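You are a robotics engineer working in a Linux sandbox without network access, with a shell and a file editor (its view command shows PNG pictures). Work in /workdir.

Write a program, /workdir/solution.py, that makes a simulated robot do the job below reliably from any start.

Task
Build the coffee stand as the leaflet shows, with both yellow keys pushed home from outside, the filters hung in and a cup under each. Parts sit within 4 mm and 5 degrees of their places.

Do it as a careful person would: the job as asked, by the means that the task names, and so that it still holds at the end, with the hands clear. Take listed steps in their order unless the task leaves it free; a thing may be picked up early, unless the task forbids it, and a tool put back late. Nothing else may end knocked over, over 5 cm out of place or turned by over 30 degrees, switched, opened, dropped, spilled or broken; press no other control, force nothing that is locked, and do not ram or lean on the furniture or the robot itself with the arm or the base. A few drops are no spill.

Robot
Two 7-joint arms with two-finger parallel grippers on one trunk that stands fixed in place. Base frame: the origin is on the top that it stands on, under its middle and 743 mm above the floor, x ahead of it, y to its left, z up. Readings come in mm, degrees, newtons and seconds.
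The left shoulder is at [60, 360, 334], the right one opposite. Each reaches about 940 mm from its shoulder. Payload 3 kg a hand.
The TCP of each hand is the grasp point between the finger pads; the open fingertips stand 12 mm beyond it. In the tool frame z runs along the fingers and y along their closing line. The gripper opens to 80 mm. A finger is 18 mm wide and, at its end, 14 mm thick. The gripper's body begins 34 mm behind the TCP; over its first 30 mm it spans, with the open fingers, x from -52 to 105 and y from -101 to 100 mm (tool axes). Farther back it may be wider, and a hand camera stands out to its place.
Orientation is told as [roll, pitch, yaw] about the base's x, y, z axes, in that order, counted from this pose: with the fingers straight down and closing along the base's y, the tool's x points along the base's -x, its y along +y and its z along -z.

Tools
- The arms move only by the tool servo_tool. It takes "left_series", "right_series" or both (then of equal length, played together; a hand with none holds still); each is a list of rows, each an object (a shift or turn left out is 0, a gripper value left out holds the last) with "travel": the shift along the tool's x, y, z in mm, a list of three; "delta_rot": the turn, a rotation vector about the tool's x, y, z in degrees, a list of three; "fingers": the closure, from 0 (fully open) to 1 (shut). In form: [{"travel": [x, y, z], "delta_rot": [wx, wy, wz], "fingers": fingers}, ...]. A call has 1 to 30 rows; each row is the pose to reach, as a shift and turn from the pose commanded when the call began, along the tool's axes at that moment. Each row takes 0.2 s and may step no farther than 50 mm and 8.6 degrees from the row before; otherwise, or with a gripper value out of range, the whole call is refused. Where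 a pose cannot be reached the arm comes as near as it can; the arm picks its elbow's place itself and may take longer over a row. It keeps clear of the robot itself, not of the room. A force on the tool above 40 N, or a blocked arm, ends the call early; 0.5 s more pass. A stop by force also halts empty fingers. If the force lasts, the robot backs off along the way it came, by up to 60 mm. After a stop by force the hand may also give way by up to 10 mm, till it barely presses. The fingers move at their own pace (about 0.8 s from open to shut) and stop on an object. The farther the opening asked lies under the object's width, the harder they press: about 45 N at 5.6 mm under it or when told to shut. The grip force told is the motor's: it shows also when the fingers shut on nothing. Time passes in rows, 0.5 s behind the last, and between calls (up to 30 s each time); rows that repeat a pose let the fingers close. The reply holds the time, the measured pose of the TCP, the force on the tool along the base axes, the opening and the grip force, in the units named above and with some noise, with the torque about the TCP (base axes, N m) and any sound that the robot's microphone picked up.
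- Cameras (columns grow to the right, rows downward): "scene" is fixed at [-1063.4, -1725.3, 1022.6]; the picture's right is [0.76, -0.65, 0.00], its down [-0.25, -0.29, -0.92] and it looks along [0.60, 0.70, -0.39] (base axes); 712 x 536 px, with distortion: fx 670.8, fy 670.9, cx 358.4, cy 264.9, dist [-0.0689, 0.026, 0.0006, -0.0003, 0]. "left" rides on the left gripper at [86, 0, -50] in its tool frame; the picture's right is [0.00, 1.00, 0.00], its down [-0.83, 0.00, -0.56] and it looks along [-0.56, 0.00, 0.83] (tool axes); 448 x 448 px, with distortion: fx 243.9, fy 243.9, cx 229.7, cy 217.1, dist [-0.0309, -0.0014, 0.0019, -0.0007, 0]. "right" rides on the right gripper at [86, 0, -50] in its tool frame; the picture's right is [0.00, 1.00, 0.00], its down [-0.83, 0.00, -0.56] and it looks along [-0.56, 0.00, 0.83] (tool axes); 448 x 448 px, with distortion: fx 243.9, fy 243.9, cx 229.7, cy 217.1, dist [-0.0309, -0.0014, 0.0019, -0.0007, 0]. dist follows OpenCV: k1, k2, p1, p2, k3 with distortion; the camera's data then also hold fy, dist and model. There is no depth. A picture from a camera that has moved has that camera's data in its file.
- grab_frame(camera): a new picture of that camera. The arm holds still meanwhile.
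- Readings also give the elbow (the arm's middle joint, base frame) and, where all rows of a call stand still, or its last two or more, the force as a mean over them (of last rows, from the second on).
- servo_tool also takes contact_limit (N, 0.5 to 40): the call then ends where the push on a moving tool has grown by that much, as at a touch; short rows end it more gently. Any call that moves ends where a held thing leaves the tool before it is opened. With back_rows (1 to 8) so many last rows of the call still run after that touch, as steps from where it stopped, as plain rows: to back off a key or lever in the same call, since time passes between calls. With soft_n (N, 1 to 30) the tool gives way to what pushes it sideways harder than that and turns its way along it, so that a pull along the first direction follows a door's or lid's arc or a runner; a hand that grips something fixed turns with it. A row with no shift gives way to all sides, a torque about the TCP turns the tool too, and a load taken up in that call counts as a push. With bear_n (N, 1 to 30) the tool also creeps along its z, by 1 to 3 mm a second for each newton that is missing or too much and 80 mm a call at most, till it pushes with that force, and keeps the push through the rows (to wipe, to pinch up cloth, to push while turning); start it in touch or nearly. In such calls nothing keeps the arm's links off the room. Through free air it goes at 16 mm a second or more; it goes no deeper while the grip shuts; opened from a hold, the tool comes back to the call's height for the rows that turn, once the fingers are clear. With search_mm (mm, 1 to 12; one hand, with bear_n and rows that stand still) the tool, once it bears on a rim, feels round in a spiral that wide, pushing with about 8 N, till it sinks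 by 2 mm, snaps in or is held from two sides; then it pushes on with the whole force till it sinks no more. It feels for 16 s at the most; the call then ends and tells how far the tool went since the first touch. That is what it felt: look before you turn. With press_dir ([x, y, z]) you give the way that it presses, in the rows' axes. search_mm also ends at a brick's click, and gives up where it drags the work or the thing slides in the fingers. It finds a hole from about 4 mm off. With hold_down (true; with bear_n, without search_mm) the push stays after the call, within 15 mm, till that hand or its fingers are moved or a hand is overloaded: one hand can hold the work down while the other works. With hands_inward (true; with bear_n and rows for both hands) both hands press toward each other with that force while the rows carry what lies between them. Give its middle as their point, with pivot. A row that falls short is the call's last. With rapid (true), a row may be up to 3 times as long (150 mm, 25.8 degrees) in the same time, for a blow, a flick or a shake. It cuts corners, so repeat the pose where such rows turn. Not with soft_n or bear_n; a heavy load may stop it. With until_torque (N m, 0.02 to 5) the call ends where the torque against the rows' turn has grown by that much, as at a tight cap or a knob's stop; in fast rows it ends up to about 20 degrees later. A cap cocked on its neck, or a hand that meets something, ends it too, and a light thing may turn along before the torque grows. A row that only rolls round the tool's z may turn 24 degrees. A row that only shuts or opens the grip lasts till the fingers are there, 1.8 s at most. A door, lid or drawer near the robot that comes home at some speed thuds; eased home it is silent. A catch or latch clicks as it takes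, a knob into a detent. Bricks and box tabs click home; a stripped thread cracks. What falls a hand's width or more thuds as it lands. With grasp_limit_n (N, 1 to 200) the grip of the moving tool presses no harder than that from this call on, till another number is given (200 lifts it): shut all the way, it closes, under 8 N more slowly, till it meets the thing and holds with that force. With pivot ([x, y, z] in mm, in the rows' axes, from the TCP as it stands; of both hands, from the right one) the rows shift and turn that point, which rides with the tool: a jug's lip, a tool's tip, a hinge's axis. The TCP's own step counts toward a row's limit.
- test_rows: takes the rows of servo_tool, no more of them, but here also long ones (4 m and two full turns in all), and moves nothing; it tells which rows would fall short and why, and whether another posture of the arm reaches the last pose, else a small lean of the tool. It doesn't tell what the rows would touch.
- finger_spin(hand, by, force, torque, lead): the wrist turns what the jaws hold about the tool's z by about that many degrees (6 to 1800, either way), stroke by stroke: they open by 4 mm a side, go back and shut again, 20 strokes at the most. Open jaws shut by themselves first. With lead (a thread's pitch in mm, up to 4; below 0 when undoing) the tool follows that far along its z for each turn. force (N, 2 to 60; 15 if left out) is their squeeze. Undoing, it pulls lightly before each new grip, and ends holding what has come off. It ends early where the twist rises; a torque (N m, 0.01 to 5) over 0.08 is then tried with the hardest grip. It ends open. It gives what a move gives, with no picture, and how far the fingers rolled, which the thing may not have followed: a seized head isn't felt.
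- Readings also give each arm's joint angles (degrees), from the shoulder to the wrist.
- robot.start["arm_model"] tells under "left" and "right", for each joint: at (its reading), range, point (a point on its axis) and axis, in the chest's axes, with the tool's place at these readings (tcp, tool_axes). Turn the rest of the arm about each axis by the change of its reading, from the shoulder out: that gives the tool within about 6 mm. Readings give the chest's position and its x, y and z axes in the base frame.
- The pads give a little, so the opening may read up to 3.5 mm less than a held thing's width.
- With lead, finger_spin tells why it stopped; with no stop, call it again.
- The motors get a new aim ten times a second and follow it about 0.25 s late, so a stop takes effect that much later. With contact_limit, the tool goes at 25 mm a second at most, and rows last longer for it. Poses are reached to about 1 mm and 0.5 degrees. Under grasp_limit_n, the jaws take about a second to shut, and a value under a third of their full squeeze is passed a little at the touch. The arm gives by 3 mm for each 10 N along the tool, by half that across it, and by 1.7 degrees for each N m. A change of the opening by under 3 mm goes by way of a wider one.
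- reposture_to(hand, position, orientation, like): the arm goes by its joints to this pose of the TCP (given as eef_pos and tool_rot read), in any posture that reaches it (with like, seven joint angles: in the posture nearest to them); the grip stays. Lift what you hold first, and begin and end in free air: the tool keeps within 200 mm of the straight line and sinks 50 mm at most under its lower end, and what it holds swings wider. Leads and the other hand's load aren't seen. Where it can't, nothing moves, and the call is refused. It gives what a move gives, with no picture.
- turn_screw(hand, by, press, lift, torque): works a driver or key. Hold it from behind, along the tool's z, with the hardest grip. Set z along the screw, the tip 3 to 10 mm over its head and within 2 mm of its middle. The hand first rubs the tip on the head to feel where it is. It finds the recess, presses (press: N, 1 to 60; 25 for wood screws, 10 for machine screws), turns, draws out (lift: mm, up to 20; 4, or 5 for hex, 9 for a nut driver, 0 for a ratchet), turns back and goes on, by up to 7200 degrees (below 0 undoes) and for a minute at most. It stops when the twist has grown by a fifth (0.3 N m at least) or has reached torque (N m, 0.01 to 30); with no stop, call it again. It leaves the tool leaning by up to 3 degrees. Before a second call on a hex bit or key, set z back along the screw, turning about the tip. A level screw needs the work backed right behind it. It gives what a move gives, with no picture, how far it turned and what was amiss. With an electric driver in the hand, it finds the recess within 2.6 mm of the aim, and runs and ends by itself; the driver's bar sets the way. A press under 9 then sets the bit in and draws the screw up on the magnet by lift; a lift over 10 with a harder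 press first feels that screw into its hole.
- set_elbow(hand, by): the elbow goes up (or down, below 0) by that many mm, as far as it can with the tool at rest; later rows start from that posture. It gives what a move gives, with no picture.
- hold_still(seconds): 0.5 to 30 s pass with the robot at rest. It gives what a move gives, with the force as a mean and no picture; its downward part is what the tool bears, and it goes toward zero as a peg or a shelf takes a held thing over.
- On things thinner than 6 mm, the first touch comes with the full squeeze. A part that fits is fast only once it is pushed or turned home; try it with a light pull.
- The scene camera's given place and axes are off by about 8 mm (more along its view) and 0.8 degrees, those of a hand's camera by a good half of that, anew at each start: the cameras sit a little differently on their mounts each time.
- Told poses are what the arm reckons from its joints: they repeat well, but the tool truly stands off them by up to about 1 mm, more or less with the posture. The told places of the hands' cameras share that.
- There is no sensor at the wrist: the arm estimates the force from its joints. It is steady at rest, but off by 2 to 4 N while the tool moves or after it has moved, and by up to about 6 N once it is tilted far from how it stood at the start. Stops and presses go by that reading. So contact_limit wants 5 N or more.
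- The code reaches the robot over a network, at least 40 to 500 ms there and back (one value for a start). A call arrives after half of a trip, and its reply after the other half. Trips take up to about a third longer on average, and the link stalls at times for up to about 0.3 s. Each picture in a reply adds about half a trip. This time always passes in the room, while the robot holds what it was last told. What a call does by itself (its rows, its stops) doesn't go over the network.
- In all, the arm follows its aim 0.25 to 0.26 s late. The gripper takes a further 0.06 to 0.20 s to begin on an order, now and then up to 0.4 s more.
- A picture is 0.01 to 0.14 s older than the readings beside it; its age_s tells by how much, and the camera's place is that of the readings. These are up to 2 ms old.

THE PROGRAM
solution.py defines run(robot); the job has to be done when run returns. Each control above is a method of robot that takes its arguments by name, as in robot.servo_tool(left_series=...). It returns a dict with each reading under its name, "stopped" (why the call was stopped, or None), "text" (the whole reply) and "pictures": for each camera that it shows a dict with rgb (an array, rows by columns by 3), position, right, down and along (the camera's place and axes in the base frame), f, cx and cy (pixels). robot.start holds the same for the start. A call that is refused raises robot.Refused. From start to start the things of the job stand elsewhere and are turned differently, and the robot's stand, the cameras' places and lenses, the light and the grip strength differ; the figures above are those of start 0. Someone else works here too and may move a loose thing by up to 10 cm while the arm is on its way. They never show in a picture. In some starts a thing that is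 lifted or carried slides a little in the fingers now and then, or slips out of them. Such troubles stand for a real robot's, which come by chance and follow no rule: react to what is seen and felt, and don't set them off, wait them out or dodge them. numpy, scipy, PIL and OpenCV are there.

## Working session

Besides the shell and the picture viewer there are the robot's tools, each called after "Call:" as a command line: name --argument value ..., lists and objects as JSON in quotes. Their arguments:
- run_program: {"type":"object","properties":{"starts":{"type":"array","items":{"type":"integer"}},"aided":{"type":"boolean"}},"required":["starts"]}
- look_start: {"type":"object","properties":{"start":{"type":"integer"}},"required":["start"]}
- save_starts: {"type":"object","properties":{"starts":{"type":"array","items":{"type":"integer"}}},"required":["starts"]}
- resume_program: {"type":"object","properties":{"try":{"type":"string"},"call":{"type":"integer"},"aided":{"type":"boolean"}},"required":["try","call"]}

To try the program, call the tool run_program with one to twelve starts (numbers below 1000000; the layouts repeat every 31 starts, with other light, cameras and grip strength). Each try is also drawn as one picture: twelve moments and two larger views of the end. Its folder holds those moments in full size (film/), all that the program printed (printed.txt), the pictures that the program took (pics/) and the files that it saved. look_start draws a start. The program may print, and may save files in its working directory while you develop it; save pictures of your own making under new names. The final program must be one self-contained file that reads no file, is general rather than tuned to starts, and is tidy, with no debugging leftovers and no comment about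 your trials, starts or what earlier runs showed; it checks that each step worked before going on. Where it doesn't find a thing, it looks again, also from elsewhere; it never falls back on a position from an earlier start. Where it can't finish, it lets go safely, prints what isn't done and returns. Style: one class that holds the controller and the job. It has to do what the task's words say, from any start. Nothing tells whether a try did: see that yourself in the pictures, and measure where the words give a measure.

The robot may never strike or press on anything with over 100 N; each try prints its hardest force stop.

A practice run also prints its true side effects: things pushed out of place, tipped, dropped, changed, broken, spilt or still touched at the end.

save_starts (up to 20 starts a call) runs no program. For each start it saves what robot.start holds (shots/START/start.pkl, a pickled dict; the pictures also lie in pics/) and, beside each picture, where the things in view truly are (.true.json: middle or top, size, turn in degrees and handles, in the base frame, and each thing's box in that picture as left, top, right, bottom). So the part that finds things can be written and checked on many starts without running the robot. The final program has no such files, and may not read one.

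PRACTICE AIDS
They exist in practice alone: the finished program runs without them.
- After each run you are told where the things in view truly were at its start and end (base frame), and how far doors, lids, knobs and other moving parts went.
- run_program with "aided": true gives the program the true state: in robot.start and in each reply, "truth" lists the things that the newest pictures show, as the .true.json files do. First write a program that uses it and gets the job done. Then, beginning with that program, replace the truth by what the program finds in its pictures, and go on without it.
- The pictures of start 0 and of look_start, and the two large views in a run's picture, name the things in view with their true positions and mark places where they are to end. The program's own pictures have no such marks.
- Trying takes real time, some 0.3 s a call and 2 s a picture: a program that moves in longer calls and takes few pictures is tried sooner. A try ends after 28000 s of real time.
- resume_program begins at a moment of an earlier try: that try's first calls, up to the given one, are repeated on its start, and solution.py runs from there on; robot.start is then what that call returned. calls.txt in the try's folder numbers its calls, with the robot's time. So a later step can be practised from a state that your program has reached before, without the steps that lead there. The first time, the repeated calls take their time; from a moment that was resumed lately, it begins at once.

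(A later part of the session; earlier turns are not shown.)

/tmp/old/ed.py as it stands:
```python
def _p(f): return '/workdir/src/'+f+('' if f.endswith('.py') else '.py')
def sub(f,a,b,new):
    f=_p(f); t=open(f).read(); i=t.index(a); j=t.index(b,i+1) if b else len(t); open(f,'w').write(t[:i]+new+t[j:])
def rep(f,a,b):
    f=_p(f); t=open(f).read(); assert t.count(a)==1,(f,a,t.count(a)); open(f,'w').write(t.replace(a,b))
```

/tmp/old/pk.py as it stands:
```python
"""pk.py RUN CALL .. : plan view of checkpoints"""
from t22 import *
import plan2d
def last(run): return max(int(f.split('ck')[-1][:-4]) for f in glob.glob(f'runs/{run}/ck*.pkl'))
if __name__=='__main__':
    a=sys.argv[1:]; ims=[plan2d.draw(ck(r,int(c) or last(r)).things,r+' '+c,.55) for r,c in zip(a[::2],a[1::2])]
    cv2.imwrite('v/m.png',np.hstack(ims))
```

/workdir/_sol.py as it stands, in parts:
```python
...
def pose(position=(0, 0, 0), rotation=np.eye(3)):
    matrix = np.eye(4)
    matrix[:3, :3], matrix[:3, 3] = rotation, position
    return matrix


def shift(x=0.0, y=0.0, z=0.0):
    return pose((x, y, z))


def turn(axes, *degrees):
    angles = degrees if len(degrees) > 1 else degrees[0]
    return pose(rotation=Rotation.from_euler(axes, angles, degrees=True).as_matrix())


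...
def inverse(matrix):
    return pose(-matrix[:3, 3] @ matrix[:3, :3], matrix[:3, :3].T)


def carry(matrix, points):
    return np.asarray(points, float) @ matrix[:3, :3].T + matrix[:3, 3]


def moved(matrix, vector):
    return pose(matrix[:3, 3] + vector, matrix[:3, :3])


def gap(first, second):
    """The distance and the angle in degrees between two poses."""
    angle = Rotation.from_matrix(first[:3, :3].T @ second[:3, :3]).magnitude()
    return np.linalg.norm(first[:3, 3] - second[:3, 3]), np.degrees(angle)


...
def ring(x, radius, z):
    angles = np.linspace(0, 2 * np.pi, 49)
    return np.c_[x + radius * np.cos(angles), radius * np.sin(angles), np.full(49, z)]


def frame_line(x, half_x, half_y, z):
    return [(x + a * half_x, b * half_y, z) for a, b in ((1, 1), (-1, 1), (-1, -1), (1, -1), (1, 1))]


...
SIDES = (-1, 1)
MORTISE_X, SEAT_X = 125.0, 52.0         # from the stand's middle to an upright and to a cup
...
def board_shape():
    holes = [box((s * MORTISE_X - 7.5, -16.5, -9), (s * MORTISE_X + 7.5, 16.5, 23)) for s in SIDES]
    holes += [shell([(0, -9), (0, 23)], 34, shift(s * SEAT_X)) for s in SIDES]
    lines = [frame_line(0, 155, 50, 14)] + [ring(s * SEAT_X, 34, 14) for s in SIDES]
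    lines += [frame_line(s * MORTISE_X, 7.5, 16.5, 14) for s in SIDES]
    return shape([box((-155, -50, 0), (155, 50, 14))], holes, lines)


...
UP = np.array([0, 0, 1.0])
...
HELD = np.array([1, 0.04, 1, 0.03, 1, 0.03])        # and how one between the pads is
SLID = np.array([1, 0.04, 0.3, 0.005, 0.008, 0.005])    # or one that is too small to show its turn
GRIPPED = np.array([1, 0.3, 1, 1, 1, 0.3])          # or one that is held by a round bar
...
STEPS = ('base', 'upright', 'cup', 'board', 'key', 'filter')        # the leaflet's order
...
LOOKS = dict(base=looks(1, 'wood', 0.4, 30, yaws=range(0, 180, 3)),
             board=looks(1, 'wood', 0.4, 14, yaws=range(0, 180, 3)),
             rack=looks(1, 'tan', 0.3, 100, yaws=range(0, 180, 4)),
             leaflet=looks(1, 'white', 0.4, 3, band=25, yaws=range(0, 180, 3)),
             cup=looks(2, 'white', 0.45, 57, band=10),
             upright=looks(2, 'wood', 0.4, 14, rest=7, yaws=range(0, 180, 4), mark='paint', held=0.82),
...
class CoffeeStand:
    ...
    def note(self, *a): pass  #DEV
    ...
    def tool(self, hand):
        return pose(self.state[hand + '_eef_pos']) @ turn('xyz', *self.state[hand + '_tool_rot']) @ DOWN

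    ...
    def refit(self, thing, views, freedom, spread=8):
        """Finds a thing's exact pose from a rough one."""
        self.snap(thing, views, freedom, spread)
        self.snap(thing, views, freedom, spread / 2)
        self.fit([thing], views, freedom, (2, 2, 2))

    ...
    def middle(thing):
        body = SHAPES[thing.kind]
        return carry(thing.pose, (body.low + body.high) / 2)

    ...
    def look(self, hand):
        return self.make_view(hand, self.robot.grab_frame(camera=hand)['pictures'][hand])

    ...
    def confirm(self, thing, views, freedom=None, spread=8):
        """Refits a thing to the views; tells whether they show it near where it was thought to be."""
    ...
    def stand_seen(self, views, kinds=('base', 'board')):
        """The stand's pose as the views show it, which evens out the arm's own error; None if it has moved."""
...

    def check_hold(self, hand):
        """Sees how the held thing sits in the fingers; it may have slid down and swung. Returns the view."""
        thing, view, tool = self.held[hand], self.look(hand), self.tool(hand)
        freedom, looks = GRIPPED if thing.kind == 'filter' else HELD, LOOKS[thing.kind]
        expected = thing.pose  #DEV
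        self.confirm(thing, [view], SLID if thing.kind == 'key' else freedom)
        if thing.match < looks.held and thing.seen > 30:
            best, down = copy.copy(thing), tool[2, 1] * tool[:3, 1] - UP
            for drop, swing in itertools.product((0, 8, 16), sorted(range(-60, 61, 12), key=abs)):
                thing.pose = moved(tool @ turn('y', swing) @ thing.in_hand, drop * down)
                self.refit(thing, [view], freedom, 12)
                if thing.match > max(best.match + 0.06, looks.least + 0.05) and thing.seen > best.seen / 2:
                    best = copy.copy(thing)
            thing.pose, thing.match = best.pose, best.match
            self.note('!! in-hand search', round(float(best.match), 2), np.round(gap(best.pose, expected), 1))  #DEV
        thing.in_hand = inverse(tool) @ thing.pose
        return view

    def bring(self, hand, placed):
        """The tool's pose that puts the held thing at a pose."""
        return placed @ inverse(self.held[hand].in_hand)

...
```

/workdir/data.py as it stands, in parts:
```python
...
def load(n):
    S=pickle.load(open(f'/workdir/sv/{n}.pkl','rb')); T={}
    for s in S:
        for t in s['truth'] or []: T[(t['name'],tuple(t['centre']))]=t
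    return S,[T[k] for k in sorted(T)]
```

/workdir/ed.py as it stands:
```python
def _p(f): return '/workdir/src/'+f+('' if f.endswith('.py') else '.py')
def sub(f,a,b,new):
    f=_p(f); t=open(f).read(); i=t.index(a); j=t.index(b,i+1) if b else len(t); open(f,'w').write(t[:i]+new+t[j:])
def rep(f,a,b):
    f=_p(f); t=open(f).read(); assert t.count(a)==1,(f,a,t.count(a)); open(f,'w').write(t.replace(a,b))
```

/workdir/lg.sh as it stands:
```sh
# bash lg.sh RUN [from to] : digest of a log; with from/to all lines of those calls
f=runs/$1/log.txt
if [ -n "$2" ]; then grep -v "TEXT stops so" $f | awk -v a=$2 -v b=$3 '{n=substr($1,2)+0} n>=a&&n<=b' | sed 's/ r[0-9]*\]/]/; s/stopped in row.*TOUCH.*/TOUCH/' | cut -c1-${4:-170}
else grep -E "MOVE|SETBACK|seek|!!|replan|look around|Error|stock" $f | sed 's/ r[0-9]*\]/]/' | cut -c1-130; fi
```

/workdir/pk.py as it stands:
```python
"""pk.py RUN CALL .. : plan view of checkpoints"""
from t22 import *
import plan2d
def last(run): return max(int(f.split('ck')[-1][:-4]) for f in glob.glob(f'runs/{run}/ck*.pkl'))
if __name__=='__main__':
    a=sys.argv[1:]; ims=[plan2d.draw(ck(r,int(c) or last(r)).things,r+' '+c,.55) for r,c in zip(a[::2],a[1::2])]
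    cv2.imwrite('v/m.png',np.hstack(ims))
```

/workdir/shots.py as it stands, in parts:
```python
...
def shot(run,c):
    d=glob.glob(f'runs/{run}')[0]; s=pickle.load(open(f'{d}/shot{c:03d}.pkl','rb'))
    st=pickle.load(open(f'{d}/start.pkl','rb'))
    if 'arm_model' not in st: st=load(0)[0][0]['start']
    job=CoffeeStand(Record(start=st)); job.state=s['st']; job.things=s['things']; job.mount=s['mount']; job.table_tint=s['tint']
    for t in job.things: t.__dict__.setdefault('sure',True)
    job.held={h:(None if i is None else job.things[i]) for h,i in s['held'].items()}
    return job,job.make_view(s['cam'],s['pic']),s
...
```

View /workdir/v/m.png

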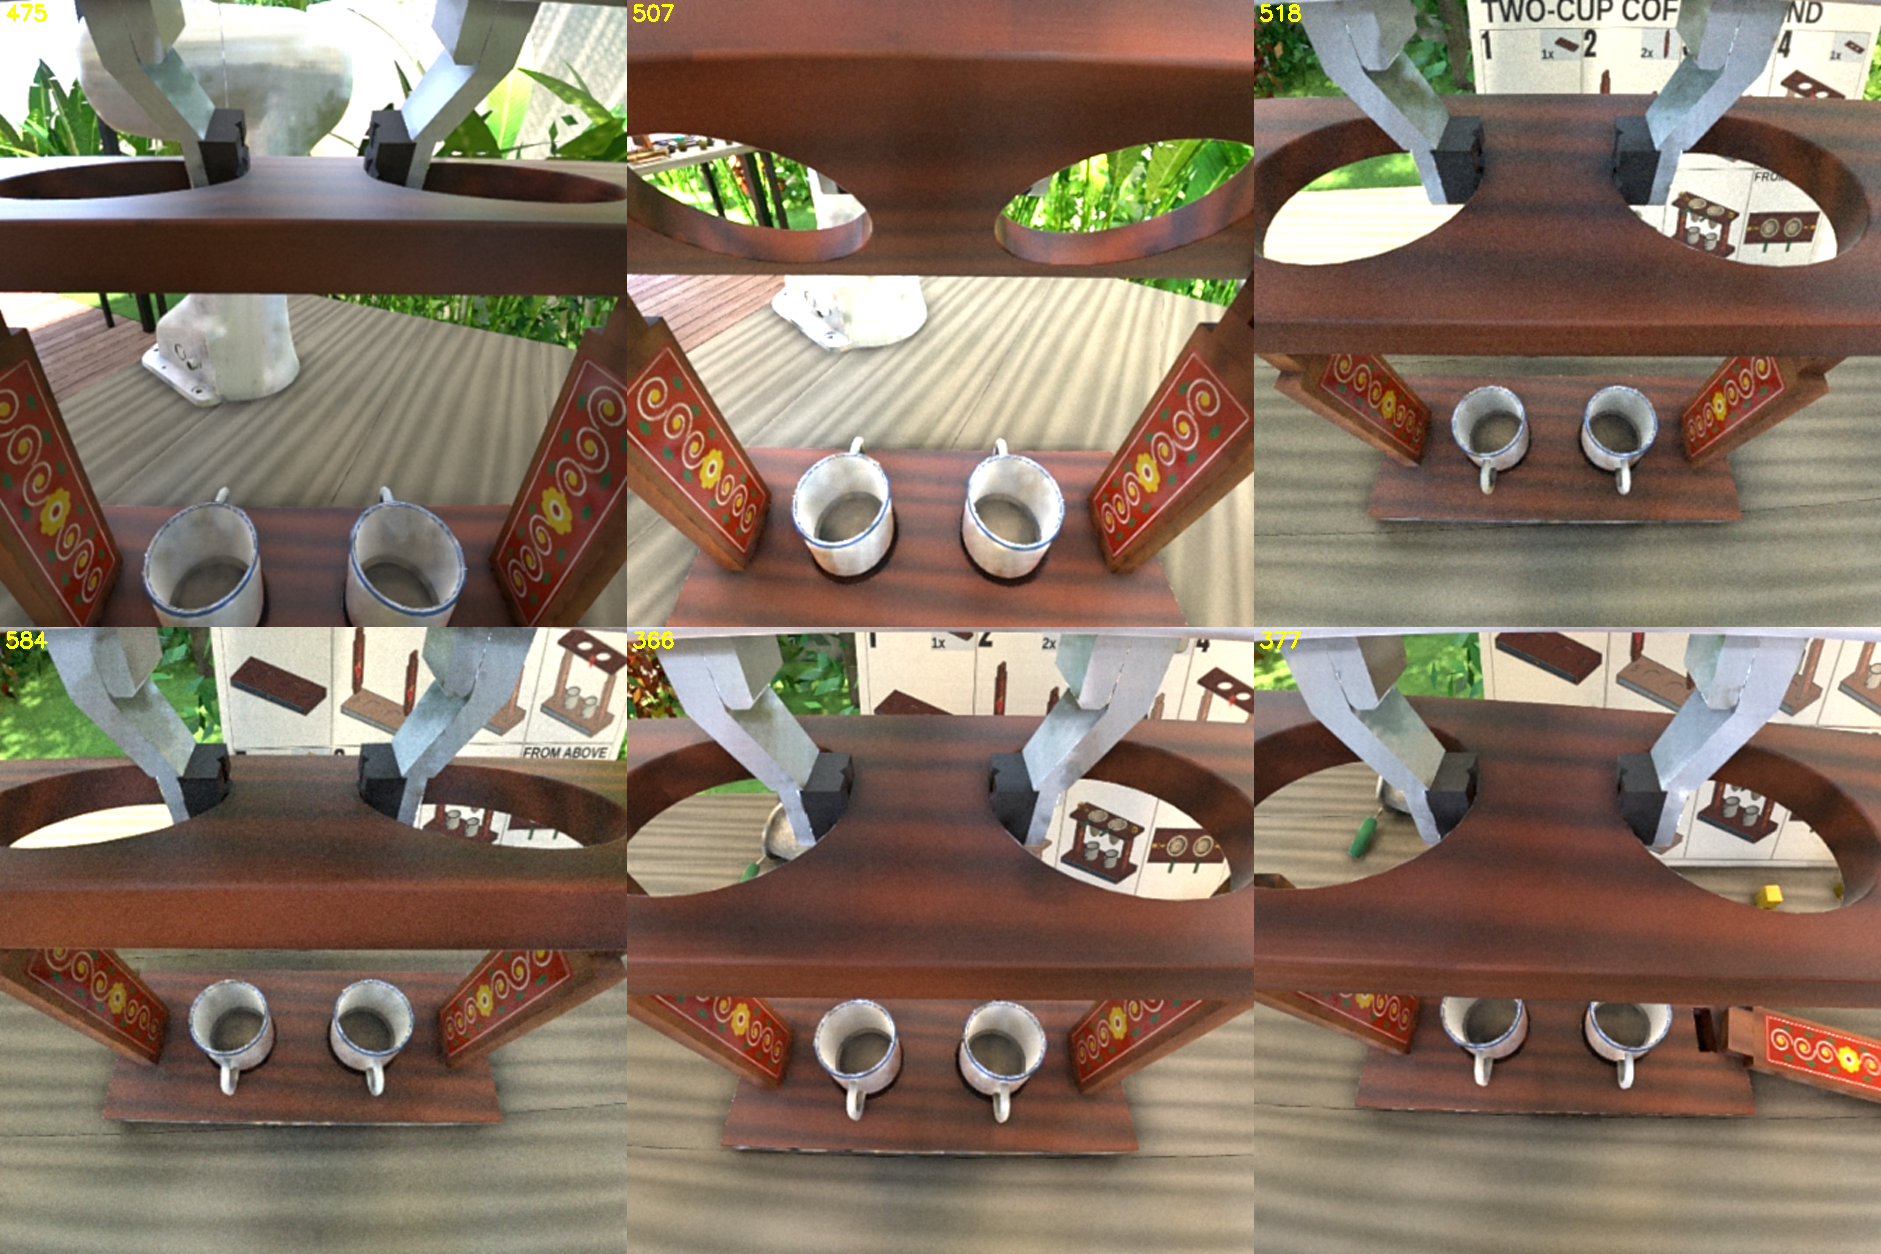

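```bash
cd /workdir; python3 - <<'E'
from ed import *
rep('10_shapes',"""    lines = [frame_line(0, 155, 50, 14)] + [ring(s * SEAT_X, 34, 14) for s in SIDES]
    lines += [frame_line(s * MORTISE_X, 7.5, 16.5, 14) for s in SIDES]
""","""    lines = [frame_line(0, 155, 50, z) for z in (0, 14)] + [ring(s * SEAT_X, 34, z) for s in SIDES for z in (0, 14)]
    lines += [frame_line(s * MORTISE_X, 7.5, 16.5, 14) for s in SIDES]
""")
E
python3 t45.py 020
```

```text
020_start31 48 l g11 tilt was 0 est 0.5 true 0 err [-0.2 -1.9 -2.6] m 0.77 322 0s
020_start31 345 l g0 tilt was 0 est 0.2 true 0 err [-0.6  0.5 -0.4] m 0.83 314 0s
020_start31 348 l g0 tilt was 0 est 0.4 true 0 err [-0.1  0.4 -0.3] m 0.82 315 0s
020_start34 49 r g0 tilt was 0 est 0.6 true 0 err [-0.6  2.2 -3.4] m 0.74 312 0s
020_start34 301 l g0 tilt was 0 est 0.3 true 0 err [-0.4 -0.  -0.4] m 0.69 330 2s
020_start34 304 l g0 tilt was 0 est 0.4 true 0 err [-0.3 -0.8  0.1] m 0.70 325 0s
020_start36 48 l g-11 tilt was 0 est 0.7 true 0 err [ 0.  -3.7  2.9] m 0.68 122 2s
020_start37 358 r g-11 tilt was 0 est 0.9 true 0 err [ 0.5  1.  -0.7] m 0.76 301 0s
020_start37 361 r g-11 tilt was 0 est 0.5 true 0 err [ 0.9  1.3 -0.2] m 0.76 299 0s
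020_start39 48 l g11 tilt was 0 est 0.4 true 0 err [-0.2 -0.8 -0.2] m 0.84 334 0s
020_start39 472 l g24 tilt was 0 est 0.3 true 0 err [-0.2  2.9 -0.6] m 0.95 288 0s
020_start39 475 l g30 tilt was 0 est 5.5 true 6 err [-0.1  2.2 -0.4] m 0.95 251 2s
020_start39 504 l g30 tilt was 0 est 17.9 true 36 err [ -0.2  -3.4 -14.3] m 0.81 276 1s
020_start39 507 l g17 tilt was 0 est 14.8 true 49 err [ 1.1 -1.1 -1.6] m 0.74 330 1s
020_start39 515 l g19 tilt was 0 est 49.1 true 48 err [-0.2  1.   1.8] m 0.77 259 1s
020_start39 518 l g22 tilt was 0 est 46.5 true 46 err [-0.3  1.1  1.3] m 0.74 248 1s
020_start39 529 l g24 tilt was 0 est 65.8 true 54 err [ -0.3 -27.9  -8.7] m 0.60 205 1s
020_start39 558 l g-11 tilt was 0 est 0.3 true 0 err [-0.4  0.6 -0.2] m 0.76 332 0s
020_start39 561 l g-11 tilt was 0 est 0.1 true 0 err [ 0.4  0.8 -0.6] m 0.81 334 0s
020_start41 79 l g11 tilt was 0 est 0.6 true 0 err [-1.6 -2.  -1. ] m 0.75 323 0s
020_start41 518 l g0 tilt was 0 est 1.9 true 0 err [-1.5 -2.2 -0.1] m 0.82 328 0s
020_start41 521 l g-5 tilt was 0 est 6.9 true 5 err [-0.8 -2.2 -0. ] m 0.83 329 0s
020_start41 581 l g-5 tilt was 0 est 10.3 true 10 err [-0.8  1.3  0.8] m 0.82 257 1s
020_start41 584 l g3 tilt was 0 est 19.4 true 19 err [-0.4 -1.   0.7] m 0.78 297 1s
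020_start42 79 r g0 tilt was 0 est 0.3 true 0 err [-0.4  0.3 -0.3] m 0.73 323 0s
020_start42 419 r g0 tilt was 0 est 0.6 true 0 err [0.4 1.5 0.2] m 0.77 320 0s
020_start42 422 r g0 tilt was 0 est 0.0 true 0 err [-0.1  1.  -0.5] m 0.86 324 0s
020_start45 103 r g0 tilt was 0 est 1.7 true 0 err [ 1.   2.7 -1.5] m 0.77 325 0s
020_start45 477 r g-24 tilt was 0 est 0.1 true 0 err [ 0.3 -0.1 -0.9] m 0.91 309 0s
020_start45 480 r g-24 tilt was 0 est 0.4 true 1 err [ 0.1  0.9 -0.8] m 0.91 311 0s
020_start46 49 l g0 tilt was 0 est 0.2 true 0 err [-0.1 -1.4 -0.1] m 0.72 322 0s
020_start46 275 l g0 tilt was 0 est 0.3 true 0 err [-0.6 -1.4 -0.2] m 0.79 322 0s
020_start46 278 l g0 tilt was 0 est 0.4 true 1 err [-0.1 -0.3 -0. ] m 0.89 318 0s
020_start47 47 l g0 tilt was 0 est 1.4 true 0 err [-0.3  2.4 -0.9] m 0.78 320 0s
020_start47 363 l g0 tilt was 0 est 0.5 true 0 err [ 0.  -2.3 -1.8] m 0.77 298 0s
020_start47 366 l g0 tilt was 0 est 0.2 true 0 err [-0.7 -2.  -1.4] m 0.85 298 0s
020_start47 374 l g0 tilt was 0 est 1.8 true 5 err [-0.1 -1.9 -5.6] m 0.47 345 1s
020_start47 377 l g8 tilt was 0 est 2.8 true 7 err [-0.9  6.   8.9] m 0.55 182 1s
020_start47 380 l g3 tilt was 0 est 5.2 true 4 err [-0.6 11.4  8.8] m 0.63 209 1s
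020_start47 383 l g3 tilt was 0 est 5.4 true 4 err [-0.2  4.7  8.6] m 0.65 239 1s
020_start47 417 r g0 tilt was 0 est 7.1 true 1 err [-0.2  0.8 12. ] m 0.75 300 1s
020_start47 420 r g1 tilt was 0 est 0.4 true 0 err [-0.6 -1.8 -1.4] m 0.74 321 0s
```

```bash
cd /workdir; bash lg.sh 020_start47 360 378 200
```

```text
[360 608s]   servo l  [478.8 415.3 105.1] F [-1.   1.8 -4.7] op 36.0 
[361 611s]   repos l dq=2 [318.1  -4.7 368.8] F [-1.3 -0.2 -3.7] op 36.0 
[362 612s]   repos l dq=2 [318.3  -4.2 298.7] F [-0.8  0.6 -4. ] op 36.0 
[363 612s]   look l
[363 612s] confirm board 0.82 183 [2.  0.3]
[363 612s] stand [('ba', 0.47, 96)] [-0.4 -0.1] 0.0
[364 613s]   servo l  [316.9  -5.4 300.9] F [-0.6  0.9 -5.1] op 36.0 
[365 614s]   servo l  [317.6  -4.4 265.6] F [-0.9  0.2 -3. ] op 36.0 
[366 614s]   look l
[366 614s] confirm board 0.83 184 [0.1 0. ]
[366 614s] stand [('ba', 0.43, 78)] [-0.5 -0. ] 0.1
[367 615s]   servo l  [316.7  -4.4 265.6] F [-0.2  1.  -3.5] op 36.0 
[368 617s]   servo l contac=10 [316.6  -4.4 243.8] F [ 0.2  0.6 -3.2] op 36.0 TOUCH
[368 617s] sink short [0 0] 27.99
[369 618s]   servo l bear_n=20 [317.6  -6.2 242.5] F [-1.   1.6 16.8] op 36.4 
[370 635s]   servo l bear_n=25 search=3 [319.2  -6.  241.5] F [-2.3  0.8  3.1] op 36.4 
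[370 635s]      TEXT the left tool went since the first touch: [1.6, 0.2, -0.9]
[370 635s] plug short after press 25.69 [ 2.2 -1.4 25.7]
[371 637s]   servo l  [319.2  -4.7 262.5] F [ 0.4  0.  -5.3] op 36.4 
[372 638s]   servo l  [318.7  -3.9 298.8] F [ 0.1  1.  -6.1] op 36.4 
[372 638s] SETBACK holding the board does not go home
[373 639s]   repos l dq=1 [318.5  -4.1 300.8] F [-0.2  0.9 -5.5] op 36.4 
[374 639s]   look l
[374 639s] confirm board 0.34 178 [1.3 3.3]
[374 639s] !! in-hand search 0.6 [12.6  8.4]
[374 639s] stand [('ba', 0.46, 70)] [-0.3 -0. ] 0.0
[375 641s]   servo l  [324.4  -5.  289.6] F [-2.   0.7 -4. ] op 36.4 
[376 642s]   servo l  [325.7  -4.4 255.1] F [-1.1  1.6 -2.6] op 36.4 
[377 642s]   look l
[377 642s] confirm board 0.59 169 [2.6 5.1]
[377 642s] !! in-hand search 0.59 [2.6 5.1]
[378 646s]   servo l  [318.8  -4.9 299.7] F [-0.4  1.5 -5.8] op 36.4 
[378 646s] SETBACK holding the board has slid in the fingers
```

```bash
cd /workdir; grep -h "sink short\|plug short\|MOVE" runs/0{17,20}_*/log.txt | awk '/MOVE/{k=$5;next} k=="board"{print}' | sed 's/ r[0-9]*\]/]/' | cut -c1-90
```

```text
[365 580s] sink short [0 0] -0.57
[366 581s] plug short after press -0.56 [ 1.  -1.5 -0.6]
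[462 796s] sink short [0 0] -0.6
[463 798s] plug short after press -0.8 [ 1.4 -0.9 -0.8]
[448 729s] sink short [0 0] 0.07
[449 731s] plug short after press -0.53 [ 1.8  1.9 -0.5]
[399 748s] sink short [0 0] 36.96
[402 752s] sink short [2.2 0. ] 37.34
[405 757s] sink short [1.1 1.9] -0.58
[406 759s] plug short after press -0.67 [-0.5 -0.6 -0.7]
[393 649s] sink short [0 0] -0.97
[394 651s] plug short after press -1.27 [ 1.  -0.6 -1.3]
[468 888s] sink short [0 0] -0.36
[469 889s] plug short after press -0.48 [ 1.2  1.4 -0.5]
[350 736s] sink short [0 0] -0.36
[351 738s] plug short after press -0.86 [ 1.1 -2.  -0.9]
[306 573s] sink short [0 0] -0.19
[307 574s] plug short after press -0.09 [ 0.9 -1.8 -0.1]
[363 669s] sink short [0 0] -0.55
[364 671s] plug short after press -0.64 [ 1.2  1.4 -0.6]
[477 790s] sink short [0 0] 43.11
[480 793s] sink short [2.2 0. ] 40.12
[483 796s] sink short [1.1 1.9] 37.75
[486 799s] sink short [-1.1  1.9] 36.95
[489 802s] sink short [-2.2  0. ] 34.58
[492 805s] sink short [-1.1 -1.9] 32.88
[495 808s] sink short [ 1.1 -1.9] 32.25
[498 811s] sink short [3.4 1.9] 31.51
[500 830s] plug short after press 31.25 [ 5.7  1.3 31.3]
[509 840s] sink short [0 0] 25.67
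[511 859s] plug short after press 25.43 [ 4.4 -0.7 25.4]
[520 869s] sink short [0 0] 28.67
[522 888s] plug short after press 28.73 [ 4.3 -1.1 28.7]
[563 941s] sink short [0 0] -0.55
[564 943s] plug short after press -0.75 [ 1.  -1.5 -0.7]
[523 779s] sink short [0 0] 46.56
[526 783s] sink short [2.2 0. ] 44.24
[529 786s] sink short [1.1 1.9] 44.06
[532 789s] sink short [-1.1  1.9] 43.86
[535 792s] sink short [-2.2  0. ] 43.63
[538 795s] sink short [-1.1 -1.9] 43.16
[541 798s] sink short [ 1.1 -1.9] 42.86
[544 802s] sink short [3.4 1.9] 45.23
[547 805s] sink short [0.  3.9] 42.5
[550 808s] sink short [-3.4  1.9] 45.5
[553 811s] sink short [-3.4 -2. ] 45.14
[556 814s] sink short [-0.  -3.9] 42.54
[559 818s] sink short [ 3.4 -2. ] 44.74
[562 821s] sink short [4.5 0. ] 45.07
[565 824s] sink short [2.3 3.9] 42.26
[568 827s] sink short [-2.2  3.9] 43.24
[571 830s] sink short [-4.5  0. ] 45.19
[574 834s] sink short [-2.3 -3.9] 43.83
[577 837s] sink short [ 2.3 -3.9] 41.27
[586 848s] sink short [0 0] 0.58
[587 850s] plug short after press 0.58 [-0.  -2.   0.6]
[424 719s] sink short [0 0] -0.75
[425 720s] plug short after press -0.75 [ 1.6  2.2 -0.7]
[482 790s] sink short [0 0] -0.89
[483 792s] plug short after press -0.89 [ 1.5  0.8 -0.9]
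[280 458s] sink short [0 0] 0.02
[281 459s] plug short after press -0.18 [ 0.7 -1.1 -0.2]
[368 617s] sink short [0 0] 27.99
[370 635s] plug short after press 25.69 [ 2.2 -1.4 25.7]
[385 654s] sink short [0 0] 5.19
[386 656s] plug short after press -2.92 [ 1.5  0.6 -2.9]
[422 707s] sink short [0 0] -2.03
[423 708s] plug short after press -14.93 [  0.7   0.1 -14.9]
```

```bash
cd /workdir; cat > t46.py <<'E'
from t45 import *
L=pickle.load(open('v/bshots.pkl','rb')); prev=(None,0); R=[]
for r,c in L:
    job,v,s=shot(r,c); h=s['cam']; th=job.held[h]; t=[t for t in s['truth'] if t['name']=='filter board'][0]
    first=not(prev[0]==r and c-prev[1]<60); prev=(r,c)
    if first: ih=th.in_hand.copy(); n=0
    n+=1
    if n>2 or r<'017': continue
    job.look=lambda hand:v; job.note=lambda *a:None
    th.in_hand=ih; th.pose=v.tool@ih; e0=(job.middle(th)-t['centre'])@th.pose[:3,:3]
    job.check_hold(h); e1=(job.middle(th)-t['centre'])@th.pose[:3,:3]
    B=[t for t in s['truth'] if KIND[t['name']]=='base']
    if not B or th.pose[2,3]<200: continue
    job.site=None; st=job.stand_seen([v]); es=(carry(st,(0,0,15))-B[0]['centre'])@th.pose[:3,:3]
    print(r,c,n,'prior',e0.round(1),'est',e1.round(1),'stand',es[:2].round(1),'rel',(e0-es)[:2].round(1),(e1-es)[:2].round(1),t['tilt'])
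E
python3 t46.py
```

```text
017_start33 360 1 prior [-0.1  0.  -0.4] est [-0.1  0.  -0.4] stand [-0.2 -0.8] rel [0.1 0.8] [0.1 0.8] 0
017_start33 363 2 prior [ 0.3 -0.3 -0.7] est [ 0.3 -0.3 -0.7] stand [-0.2 -0.8] rel [0.5 0.5] [0.5 0.5] 0
017_start35 457 1 prior [0.4 0.3 0.7] est [0.4 0.3 0.7] stand [-0.1 -0.8] rel [0.5 1.1] [0.5 1.1] 0
017_start35 460 2 prior [-0.1  0.3  0.1] est [-0.1  0.3  0.1] stand [-0.1 -0.8] rel [0.1 1.1] [0.1 1.1] 1
017_start51 443 1 prior [ 1.   1.5 -0.5] est [ 1.   1.5 -0.5] stand [0.4 0.5] rel [0.6 1. ] [0.6 1. ] 0
017_start51 446 2 prior [ 0.4  1.5 -0.5] est [ 0.4  1.5 -0.5] stand [0.4 0.5] rel [0. 1.] [0. 1.] 0
017_start54 394 1 prior [-0.1 -0.6  0.3] est [-0.1 -0.6  0.3] stand [-0.5  0.5] rel [ 0.4 -1.1] [ 0.4 -1.1] 1
017_start54 397 2 prior [-0.5 -0.9 -0.4] est [-0.5 -0.9 -0.4] stand [-0.5  0.5] rel [ 0.  -1.4] [ 0.  -1.4] 0
017_start56 388 1 prior [-0.3  1.1  4.8] est [-0.3  1.1  4.8] stand [-0.1 -0.1] rel [-0.3  1.2] [-0.3  1.2] 1
017_start56 391 2 prior [-0.2  1.1  4.6] est [-0.2  1.1  4.6] stand [-0.1 -0.1] rel [-0.1  1.2] [-0.1  1.2] 1
017_start59 463 1 prior [0.7 5.1 5.9] est [0.7 5.1 5.9] stand [0.2 0.1] rel [0.5 5. ] [0.5 5. ] 4
017_start59 466 2 prior [-0.4  4.8  5.7] est [-0.4  4.8  5.7] stand [0.2 0.1] rel [-0.6  4.7] [-0.6  4.7] 0
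020_start31 345 1 prior [-0.5  0.2 -0.5] est [-0.6  0.5 -0.4] stand [-0.3 -0.1] rel [-0.2  0.3] [-0.4  0.6] 0
020_start31 348 2 prior [-0.1 -0.3 -0.5] est [-0.   0.3 -0.3] stand [-0.3 -0.1] rel [ 0.2 -0.1] [0.2 0.4] 0
020_start34 301 1 prior [-0.3 -0.2 -0.4] est [-0.4 -0.  -0.4] stand [ 0.  -0.5] rel [-0.4  0.3] [-0.4  0.4] 0
020_start34 304 2 prior [-0.  -0.7  0.2] est [-0.1 -0.7  0.2] stand [ 0.1 -0.4] rel [-0.1 -0.3] [-0.2 -0.2] 0
020_start37 358 1 prior [ 0.3 -0.4  0.3] est [ 0.5  1.  -0.7] stand [ 0.5 -0.1] rel [-0.1 -0.3] [0.  1.1] 0
020_start37 361 2 prior [0.8 0.1 0.8] est [ 0.8  1.6 -0.3] stand [0.4 0.1] rel [ 0.4 -0.1] [0.4 1.4] 0
020_start39 472 1 prior [-0.2  0.3  4.8] est [-0.2  2.9 -0.6] stand [-0.9 -0.2] rel [0.8 0.5] [0.7 3.1] 0
020_start39 475 2 prior [-0.4 -0.4  5. ] est [-0.6  2.2 -0.4] stand [-1.  -0.3] rel [ 0.5 -0.1] [0.3 2.4] 6
020_start41 518 1 prior [-1.2 -0.7  6.3] est [-1.5 -2.2 -0.1] stand [-0.8 -0.7] rel [-0.4  0. ] [-0.7 -1.5] 0
020_start41 521 2 prior [-0.6 -0.6  6.4] est [-1.  -2.2  0.1] stand [-0.8 -0.5] rel [ 0.2 -0.1] [-0.2 -1.7] 5
020_start41 581 1 prior [-1.   7.3  5.5] est [-0.8  1.3  0.8] stand [-0.6 -0.5] rel [-0.3  7.8] [-0.1  1.8] 10
020_start41 584 2 prior [-0.6  8.1  5.9] est [-0.4 -0.8  0.8] stand [-0.7 -0.3] rel [0.1 8.4] [ 0.3 -0.5] 19
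020_start42 419 1 prior [ 0.4  0.7 -0.1] est [0.4 1.5 0.2] stand [-0.3  0.6] rel [0.7 0.1] [0.7 0.9] 0
020_start42 422 2 prior [-0.2  0.6 -0.4] est [-0.3  0.8 -0.4] stand [-0.3  1. ] rel [ 0.1 -0.4] [ 0.  -0.2] 0
020_start45 477 1 prior [ 0.2 -0.3 -0.1] est [ 0.3 -0.1 -0.9] stand [ 1.  -0.4] rel [-0.8  0. ] [-0.7  0.3] 0
020_start45 480 2 prior [0.2 0.6 0.2] est [ 0.2  0.9 -0.7] stand [ 1.  -0.3] rel [-0.8  0.8] [-0.8  1.1] 1
020_start46 275 1 prior [-0.5 -1.1 -0. ] est [-0.6 -1.4 -0.2] stand [-0.6  0.3] rel [ 0.1 -1.4] [ 0.1 -1.7] 0
020_start46 278 2 prior [ 0.  -0.6  0.3] est [-0.1 -0.6  0. ] stand [-0.6  0.4] rel [ 0.6 -1. ] [ 0.5 -1. ] 1
020_start47 363 1 prior [-0.2 -1.3  0.9] est [ 0.  -2.3 -1.8] stand [-0.9 -0.2] rel [ 0.7 -1.1] [ 0.9 -2.1] 0
020_start47 366 2 prior [-0.4 -1.6  0.8] est [-0.3 -2.5 -1.1] stand [-0.8 -0.1] rel [ 0.4 -1.5] [ 0.5 -2.5] 0
```

```bash
cd /workdir; python3 - <<'E'
from ed import *
sub('85_hands',"    def check_hold(self, hand):","    def bring(self",'''    def check_hold(self, hand):
        """Sees how the held thing sits in the fingers; it may have slid down and swung. Returns the view."""
        thing, view, tool = self.held[hand], self.look(hand), self.tool(hand)
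        freedom, looks, expected = GRIPPED if thing.kind == 'filter' else HELD, LOOKS[thing.kind], thing.pose
        self.confirm(thing, [view], SLID if thing.kind == 'key' else freedom)
        if thing.seen > 30 and (thing.match < looks.held or gap(thing.pose, expected)[1] > 8):
            best, down = copy.copy(thing), tool[2, 1] * tool[:3, 1] - UP
            for drop, swing in itertools.product((0, 8, 16), sorted(range(-60, 61, 12), key=abs)):
                thing.pose = moved(tool @ turn('y', swing) @ thing.in_hand, drop * down)
                self.refit(thing, [view], freedom, 12)
                if thing.match > max(best.match + 0.06, looks.least + 0.05) and thing.seen > best.seen / 2:
                    best = copy.copy(thing)
            thing.pose, thing.match = best.pose, best.match
            self.note('!! in-hand search', round(float(best.match), 2), np.round(gap(best.pose, expected), 1))  #DEV
        aside = carry(inverse(thing.pose) @ expected, (0, 0, 10))[1]
        if thing.kind == 'board' and abs(aside) < 4:    # its round holes keep it from sliding sideways
            thing.pose = thing.pose @ shift(y=aside)
        thing.in_hand = inverse(tool) @ thing.pose
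        return view

''')
E
cat > t47.py <<'E'
from t45 import *
L=pickle.load(open('v/bshots.pkl','rb'))
for r,c in L:
    if r<'020': continue
    job,v,s=shot(r,c); h=s['cam']; th=job.held[h]
    B=[t for t in s['truth'] if KIND[t['name']]=='base']
    if not B or th.pose[2,3]<200: continue
    job.look=lambda hand:v; job.note=lambda *a:None; job.check_hold(h); job.site=None
    t=[t for t in s['truth'] if t['name']=='filter board'][0]; e1=(job.middle(th)-t['centre'])@th.pose[:3,:3]
    out=[]; job.note=lambda *a:out.append(a[1:])
    st=job.stand_seen([v],STEPS[:4])
    print(r,c,'board',e1.round(1),round(np.degrees(np.arccos(th.pose[2,2]))),t['tilt'],out[0][0],None if st is None else ((carry(st,(0,0,15))-B[0]['centre'])@th.pose[:3,:3])[:2].round(1),[t['tilt'] for t in s['truth'] if 'upright' in t['name']])
E
python3 t47.py
```

```text
020_start31 345 board [-0.6  0.2 -0.4] 0 0 [('ba', 0.7, 113), ('cu', 0.61, 127), ('cu', 0.59, 130), ('up', 0.81, 231), ('up', 0.76, 243)] [-0.3 -0.4] [0, 0]
020_start31 348 board [-0.1 -0.  -0.3] 0 0 [('ba', 0.69, 124), ('cu', 0.64, 154), ('cu', 0.61, 153), ('up', 0.84, 181), ('up', 0.77, 202)] [-0.3 -0.6] [0, 0]
020_start34 301 board [-0.4 -0.2 -0.4] 0 0 [('ba', 0.78, 112), ('cu', 0.58, 127), ('cu', 0.59, 128), ('up', 0.8, 242), ('up', 0.8, 235)] [-0.3 -0.6] [0, 0]
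020_start34 304 board [-0.3 -0.8  0.1] 0 0 [('ba', 0.69, 121), ('cu', 0.53, 154), ('cu', 0.72, 153), ('up', 0.84, 202), ('up', 0.8, 191)] [-0.  -0.6] [0, 0]
020_start37 358 board [ 0.5 -0.4 -0.7] 1 0 [('ba', 0.47, 62), ('cu', 0.56, 62), ('cu', 0.56, 62), ('up', 0.7, 98), ('up', 0.58, 108)] [0.3 0.2] [0, 0]
020_start37 361 board [ 0.9  1.  -0.2] 1 0 [('ba', 0.46, 65), ('cu', 0.41, 56), ('cu', 0.63, 58), ('up', 0.75, 104), ('up', 0.7, 105)] [0.3 0.7] [0, 0]
020_start39 472 board [-0.2  0.3 -0.6] 0 0 [('ba', 0.38, 57), ('cu', 0.54, 161), ('up', 0.7, 300), ('up', 0.72, 284), ('cu', 0.71, 162)] [-0.4  0.4] [0, 0]
020_start39 475 board [-0.1  2.2 -0.4] 6 6 [('ba', 0.29, 52), ('cu', 0.52, 178), ('up', 0.76, 198), ('up', 0.74, 173), ('cu', 0.73, 179)] [-0.6  0.1] [0, 0]
020_start39 504 board [ -0.2  -3.4 -14.3] 18 36 [('ba', 0.23, 46), ('cu', 0.39, 100), ('up', 0.71, 177), ('up', 0.72, 158), ('cu', 0.58, 103)] [-0.4  0. ] [0, 0]
020_start39 507 board [ 1.1 -4.4 -1.6] 15 49 [('ba', 0.48, 68), ('cu', 0.51, 176), ('up', 0.73, 265), ('up', 0.62, 239), ('cu', 0.55, 176)] [-0.5 -0.6] [0, 1]
020_start39 515 board [-0.2  1.   1.8] 49 48 [('ba', 0.28, 59), ('cu', 0.56, 144), ('up', 0.69, 286), ('up', 0.63, 267), ('cu', 0.59, 143)] [0.2 0.3] [0, 0]
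020_start39 518 board [-0.3  1.1  1.3] 47 46 [('ba', 0.29, 62), ('cu', 0.55, 182), ('up', 0.71, 214), ('up', 0.65, 199), ('cu', 0.64, 181)] [-0.   0.6] [0, 0]
020_start39 558 board [-0.4  0.1 -0.2] 0 0 [('ba', 0.51, 67), ('cu', 0.53, 100), ('up', 0.8, 148), ('up', 0.65, 146), ('cu', 0.5, 98)] [ 0.4 -0.3] [0, 0]
020_start39 561 board [ 0.4  0.8 -0.6] 0 0 [('ba', 0.49, 74), ('cu', 0.55, 95), ('up', 0.74, 142), ('up', 0.58, 142), ('cu', 0.56, 94)] [ 0.5 -0.2] [0, 0]
020_start41 518 board [-1.5 -1.  -0.1] 2 0 [('ba', 0.75, 112), ('cu', 0.52, 130), ('cu', 0.57, 128), ('up', 0.86, 204), ('up', 0.62, 207)] [-1.1 -1.1] [0, 0]
020_start41 521 board [-0.8 -2.2 -0. ] 7 5 [('ba', 0.73, 128), ('cu', 0.56, 157), ('cu', 0.73, 161), ('up', 0.84, 196), ('up', 0.73, 206)] [-1.3 -1.3] [0, 0]
020_start41 581 board [-0.8  1.3  0.8] 10 10 [('ba', 0.66, 117), ('cu', 0.55, 135), ('cu', 0.63, 134), ('up', 0.84, 270), ('up', 0.77, 293)] [-0.8 -1.4] [0, 0]
020_start41 584 board [-0.4  1.5  0.7] 19 19 [('ba', 0.7, 123), ('cu', 0.56, 144), ('cu', 0.66, 142), ('up', 0.83, 190), ('up', 0.75, 202)] [-1.2 -1.3] [0, 0]
020_start42 419 board [0.4 0.7 0.2] 1 0 [('ba', 0.66, 111), ('cu', 0.68, 127), ('cu', 0.41, 125), ('up', 0.78, 206), ('up', 0.75, 211)] [-0.1  0.9] [0, 0]
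020_start42 422 board [-0.1  1.1 -0.5] 0 0 [('ba', 0.68, 76), ('cu', 0.71, 141), ('cu', 0.46, 146), ('up', 0.81, 175), ('up', 0.66, 173)] [-0.   1.1] [0, 0]
020_start45 477 board [ 0.3 -0.4 -0.9] 0 0 [('ba', 0.67, 58), ('cu', 0.0, 0), ('cu', 0.0, 0), ('up', 0.75, 86), ('up', 0.56, 85)] [ 0.7 -0.1] [0, 0]
020_start45 480 board [ 0.1  0.8 -0.8] 0 1 [('ba', 0.69, 70), ('cu', 0.0, 0), ('cu', 0.0, 0), ('up', 0.76, 85), ('up', 0.65, 89)] [0.6 0.1] [0, 0]
020_start46 275 board [-0.6 -1.1 -0.2] 0 0 [('ba', 0.76, 111), ('cu', 0.57, 129), ('cu', 0.53, 127), ('up', 0.87, 219), ('up', 0.79, 216)] [-0.5 -0.3] [0, 0]
020_start46 278 board [-0.1 -0.3 -0. ] 0 1 [('ba', 0.75, 97), ('cu', 0.65, 148), ('cu', 0.6, 150), ('up', 0.85, 177), ('up', 0.78, 184)] [-0.8 -0.4] [0, 0]
020_start47 363 board [ 0.  -1.3 -1.8] 1 0 [('ba', 0.54, 88), ('cu', 0.41, 130), ('cu', 0.45, 131), ('up', 0.77, 196), ('up', 0.8, 196)] [-1.2 -0.8] [0, 0]
020_start47 366 board [-0.7 -1.7 -1.4] 0 0 [('ba', 0.62, 78), ('cu', 0.49, 140), ('cu', 0.57, 129), ('up', 0.79, 165), ('up', 0.73, 174)] [-1. -1.] [0, 0]
020_start47 374 board [-0.1 -1.7 -5.6] 2 5 [('ba', 0.55, 72), ('cu', 0.44, 129), ('cu', 0.5, 131), ('up', 0.76, 188), ('up', 0.2, 189)] [-1.2 -1.1] [0, 98]
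020_start47 377 board [-0.9  6.   8.9] 3 7 [('ba', 0.74, 68), ('cu', 0.3, 56), ('cu', 0.35, 56), ('up', 0.72, 71), ('up', 0.19, 78)] [-1.  -0.9] [0, 98]
020_start47 380 board [-0.6  9.1  8.8] 5 4 [('ba', 0.49, 72), ('cu', 0.45, 101), ('cu', 0.5, 99), ('up', 0.7, 141), ('up', 0.3, 135)] [-1.3 -0.8] [0, 98]
020_start47 383 board [-0.2  7.3  8.6] 5 4 [('ba', 0.54, 76), ('cu', 0.37, 71), ('cu', 0.55, 72), ('up', 0.7, 106), ('up', 0.32, 115)] [-1.1 -0.8] [0, 98]
020_start47 417 board [-0.2  0.8 12. ] 7 1 [('ba', 0.53, 115), ('cu', 0.33, 130), ('cu', 0.34, 131), ('up', 0.74, 213), ('up', 0.15, 218)] [-1.3 -0.5] [0, 90]
020_start47 420 board [-0.6 -1.6 -1.4] 0 0 [('ba', 0.51, 87), ('cu', 0.36, 149), ('cu', 0.31, 144), ('up', 0.79, 176), ('up', 0.2, 180)] [-1.4 -0.7] [0, 90]
```

```bash
cd /workdir; grep -h "stand \[.*'up'" runs/0{17,20}_*/log.txt | python3 -c "
import sys,re
R={'up':[],'bo':[],'ba':[],'cu':[]}
for l in sys.stdin:
    for k,m,s in re.findall(r\"\('(..)', ([\d.]+), (\d+)\)\",l):
        if int(s)>50: R[k].append((float(m),int(s)))
for k in R: print(k,len(R[k]),sorted(R[k])[:14])
"; grep -h "stand \[.*'bo'" runs/0{17,20}_*/log.txt | python3 -c "
import sys,re
R={'up':[],'bo':[],'ba':[],'cu':[]}
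for l in sys.stdin:
    for k,m,s in re.findall(r\"\('(..)', ([\d.]+), (\d+)\)\",l):
        if int(s)>50: R[k].append((float(m),int(s)))
for k in ('bo',): print(k,len(R[k]),sorted(R[k])[:24])
"
```

```text
up 95 [(0.09, 59), (0.09, 67), (0.11, 65), (0.11, 67), (0.13, 67), (0.13, 81), (0.13, 131), (0.13, 134), (0.15, 134), (0.18, 133), (0.19, 131), (0.2, 66), (0.2, 67), (0.2, 114)]
bo 88 [(0.13, 104), (0.13, 106), (0.13, 107), (0.14, 106), (0.14, 106), (0.14, 106), (0.15, 105), (0.15, 106), (0.16, 104), (0.16, 106), (0.17, 123), (0.18, 54), (0.18, 123), (0.18, 123)]
ba 37 [(0.31, 53), (0.31, 58), (0.33, 58), (0.35, 61), (0.43, 64), (0.46, 57), (0.46, 61), (0.47, 57), (0.48, 58), (0.49, 58), (0.49, 58), (0.5, 59), (0.51, 58), (0.52, 55)]
cu 7 [(0.15, 61), (0.24, 92), (0.44, 51), (0.59, 59), (0.63, 102), (0.65, 88), (0.68, 56)]
bo 380 [(0.13, 104), (0.13, 106), (0.13, 107), (0.14, 106), (0.14, 106), (0.14, 106), (0.15, 105), (0.15, 106), (0.16, 104), (0.16, 106), (0.17, 123), (0.18, 54), (0.18, 123), (0.18, 123), (0.18, 125), (0.19, 122), (0.19, 126), (0.2, 121), (0.2, 123), (0.2, 133), (0.2, 180), (0.21, 114), (0.22, 134), (0.23, 137)]
```

```bash
cd /workdir; for r in runs/0{17,20}_*; do grep -h "stand \[.*'bo'" $r/log.txt | python3 -c "
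import sys,re
R={'up':[],'bo':[],'ba':[],'cu':[]}
for l in sys.stdin:
    for k,m,s in re.findall(r\"\('(..)', ([\d.]+), (\d+)\)\",l):
        if int(s)>50: R[k].append((float(m),int(s)))
print('$r'[5:],*[(k,len(R[k]),sorted(R[k])[:4]) for k in ('up','bo')])
"; done
```

```text
017_start33 ('up', 5, [(0.36, 65), (0.47, 67), (0.53, 95), (0.58, 161)]) ('bo', 18, [(0.53, 123), (0.61, 149), (0.63, 94), (0.64, 189)])
017_start35 ('up', 5, [(0.4, 68), (0.46, 178), (0.52, 72), (0.62, 181)]) ('bo', 22, [(0.53, 187), (0.59, 146), (0.62, 92), (0.62, 137)])
017_start40 ('up', 0, []) ('bo', 0, [])
017_start44 ('up', 0, []) ('bo', 0, [])
017_start51 ('up', 2, [(0.5, 96), (0.54, 252)]) ('bo', 4, [(0.48, 298), (0.76, 144), (0.81, 89), (0.83, 109)])
017_start54 ('up', 6, [(0.35, 246), (0.54, 92), (0.59, 81), (0.62, 73)]) ('bo', 37, [(0.19, 126), (0.3, 108), (0.41, 101), (0.44, 195)])
017_start56 ('up', 5, [(0.48, 57), (0.48, 261), (0.53, 225), (0.55, 94)]) ('bo', 27, [(0.3, 107), (0.45, 99), (0.48, 87), (0.51, 150)])
017_start59 ('up', 6, [(0.49, 147), (0.52, 63), (0.52, 66), (0.59, 70)]) ('bo', 33, [(0.52, 295), (0.59, 185), (0.61, 123), (0.68, 140)])
020_start31 ('up', 6, [(0.49, 63), (0.59, 63), (0.6, 200), (0.62, 61)]) ('bo', 52, [(0.39, 102), (0.55, 81), (0.56, 189), (0.57, 74)])
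020_start34 ('up', 8, [(0.38, 65), (0.39, 127), (0.41, 159), (0.44, 144)]) ('bo', 32, [(0.59, 59), (0.59, 150), (0.61, 71), (0.64, 186)])
020_start36 ('up', 0, []) ('bo', 0, [])
020_start37 ('up', 6, [(0.29, 60), (0.4, 51), (0.48, 64), (0.52, 117)]) ('bo', 28, [(0.53, 90), (0.55, 51), (0.58, 147), (0.59, 85)])
020_start39 ('up', 0, []) ('bo', 1, [(0.76, 310)])
020_start41 ('up', 6, [(0.44, 80), (0.52, 65), (0.55, 61), (0.59, 52)]) ('bo', 34, [(0.49, 89), (0.5, 91), (0.56, 85), (0.57, 81)])
020_start42 ('up', 6, [(0.47, 62), (0.51, 115), (0.64, 72), (0.66, 73)]) ('bo', 47, [(0.53, 136), (0.6, 112), (0.6, 138), (0.61, 105)])
020_start45 ('up', 2, [(0.2, 114), (0.54, 62)]) ('bo', 11, [(0.59, 111), (0.59, 320), (0.6, 188), (0.62, 121)])
020_start46 ('up', 2, [(0.09, 59), (0.22, 101)]) ('bo', 5, [(0.59, 98), (0.6, 130), (0.66, 127), (0.79, 297)])
020_start47 ('up', 30, [(0.09, 67), (0.11, 65), (0.11, 67), (0.13, 67)]) ('bo', 29, [(0.13, 104), (0.13, 106), (0.13, 107), (0.14, 106)])
020_start71 ('up', 0, []) ('bo', 0, [])
020_start82 ('up', 0, []) ('bo', 0, [])
```

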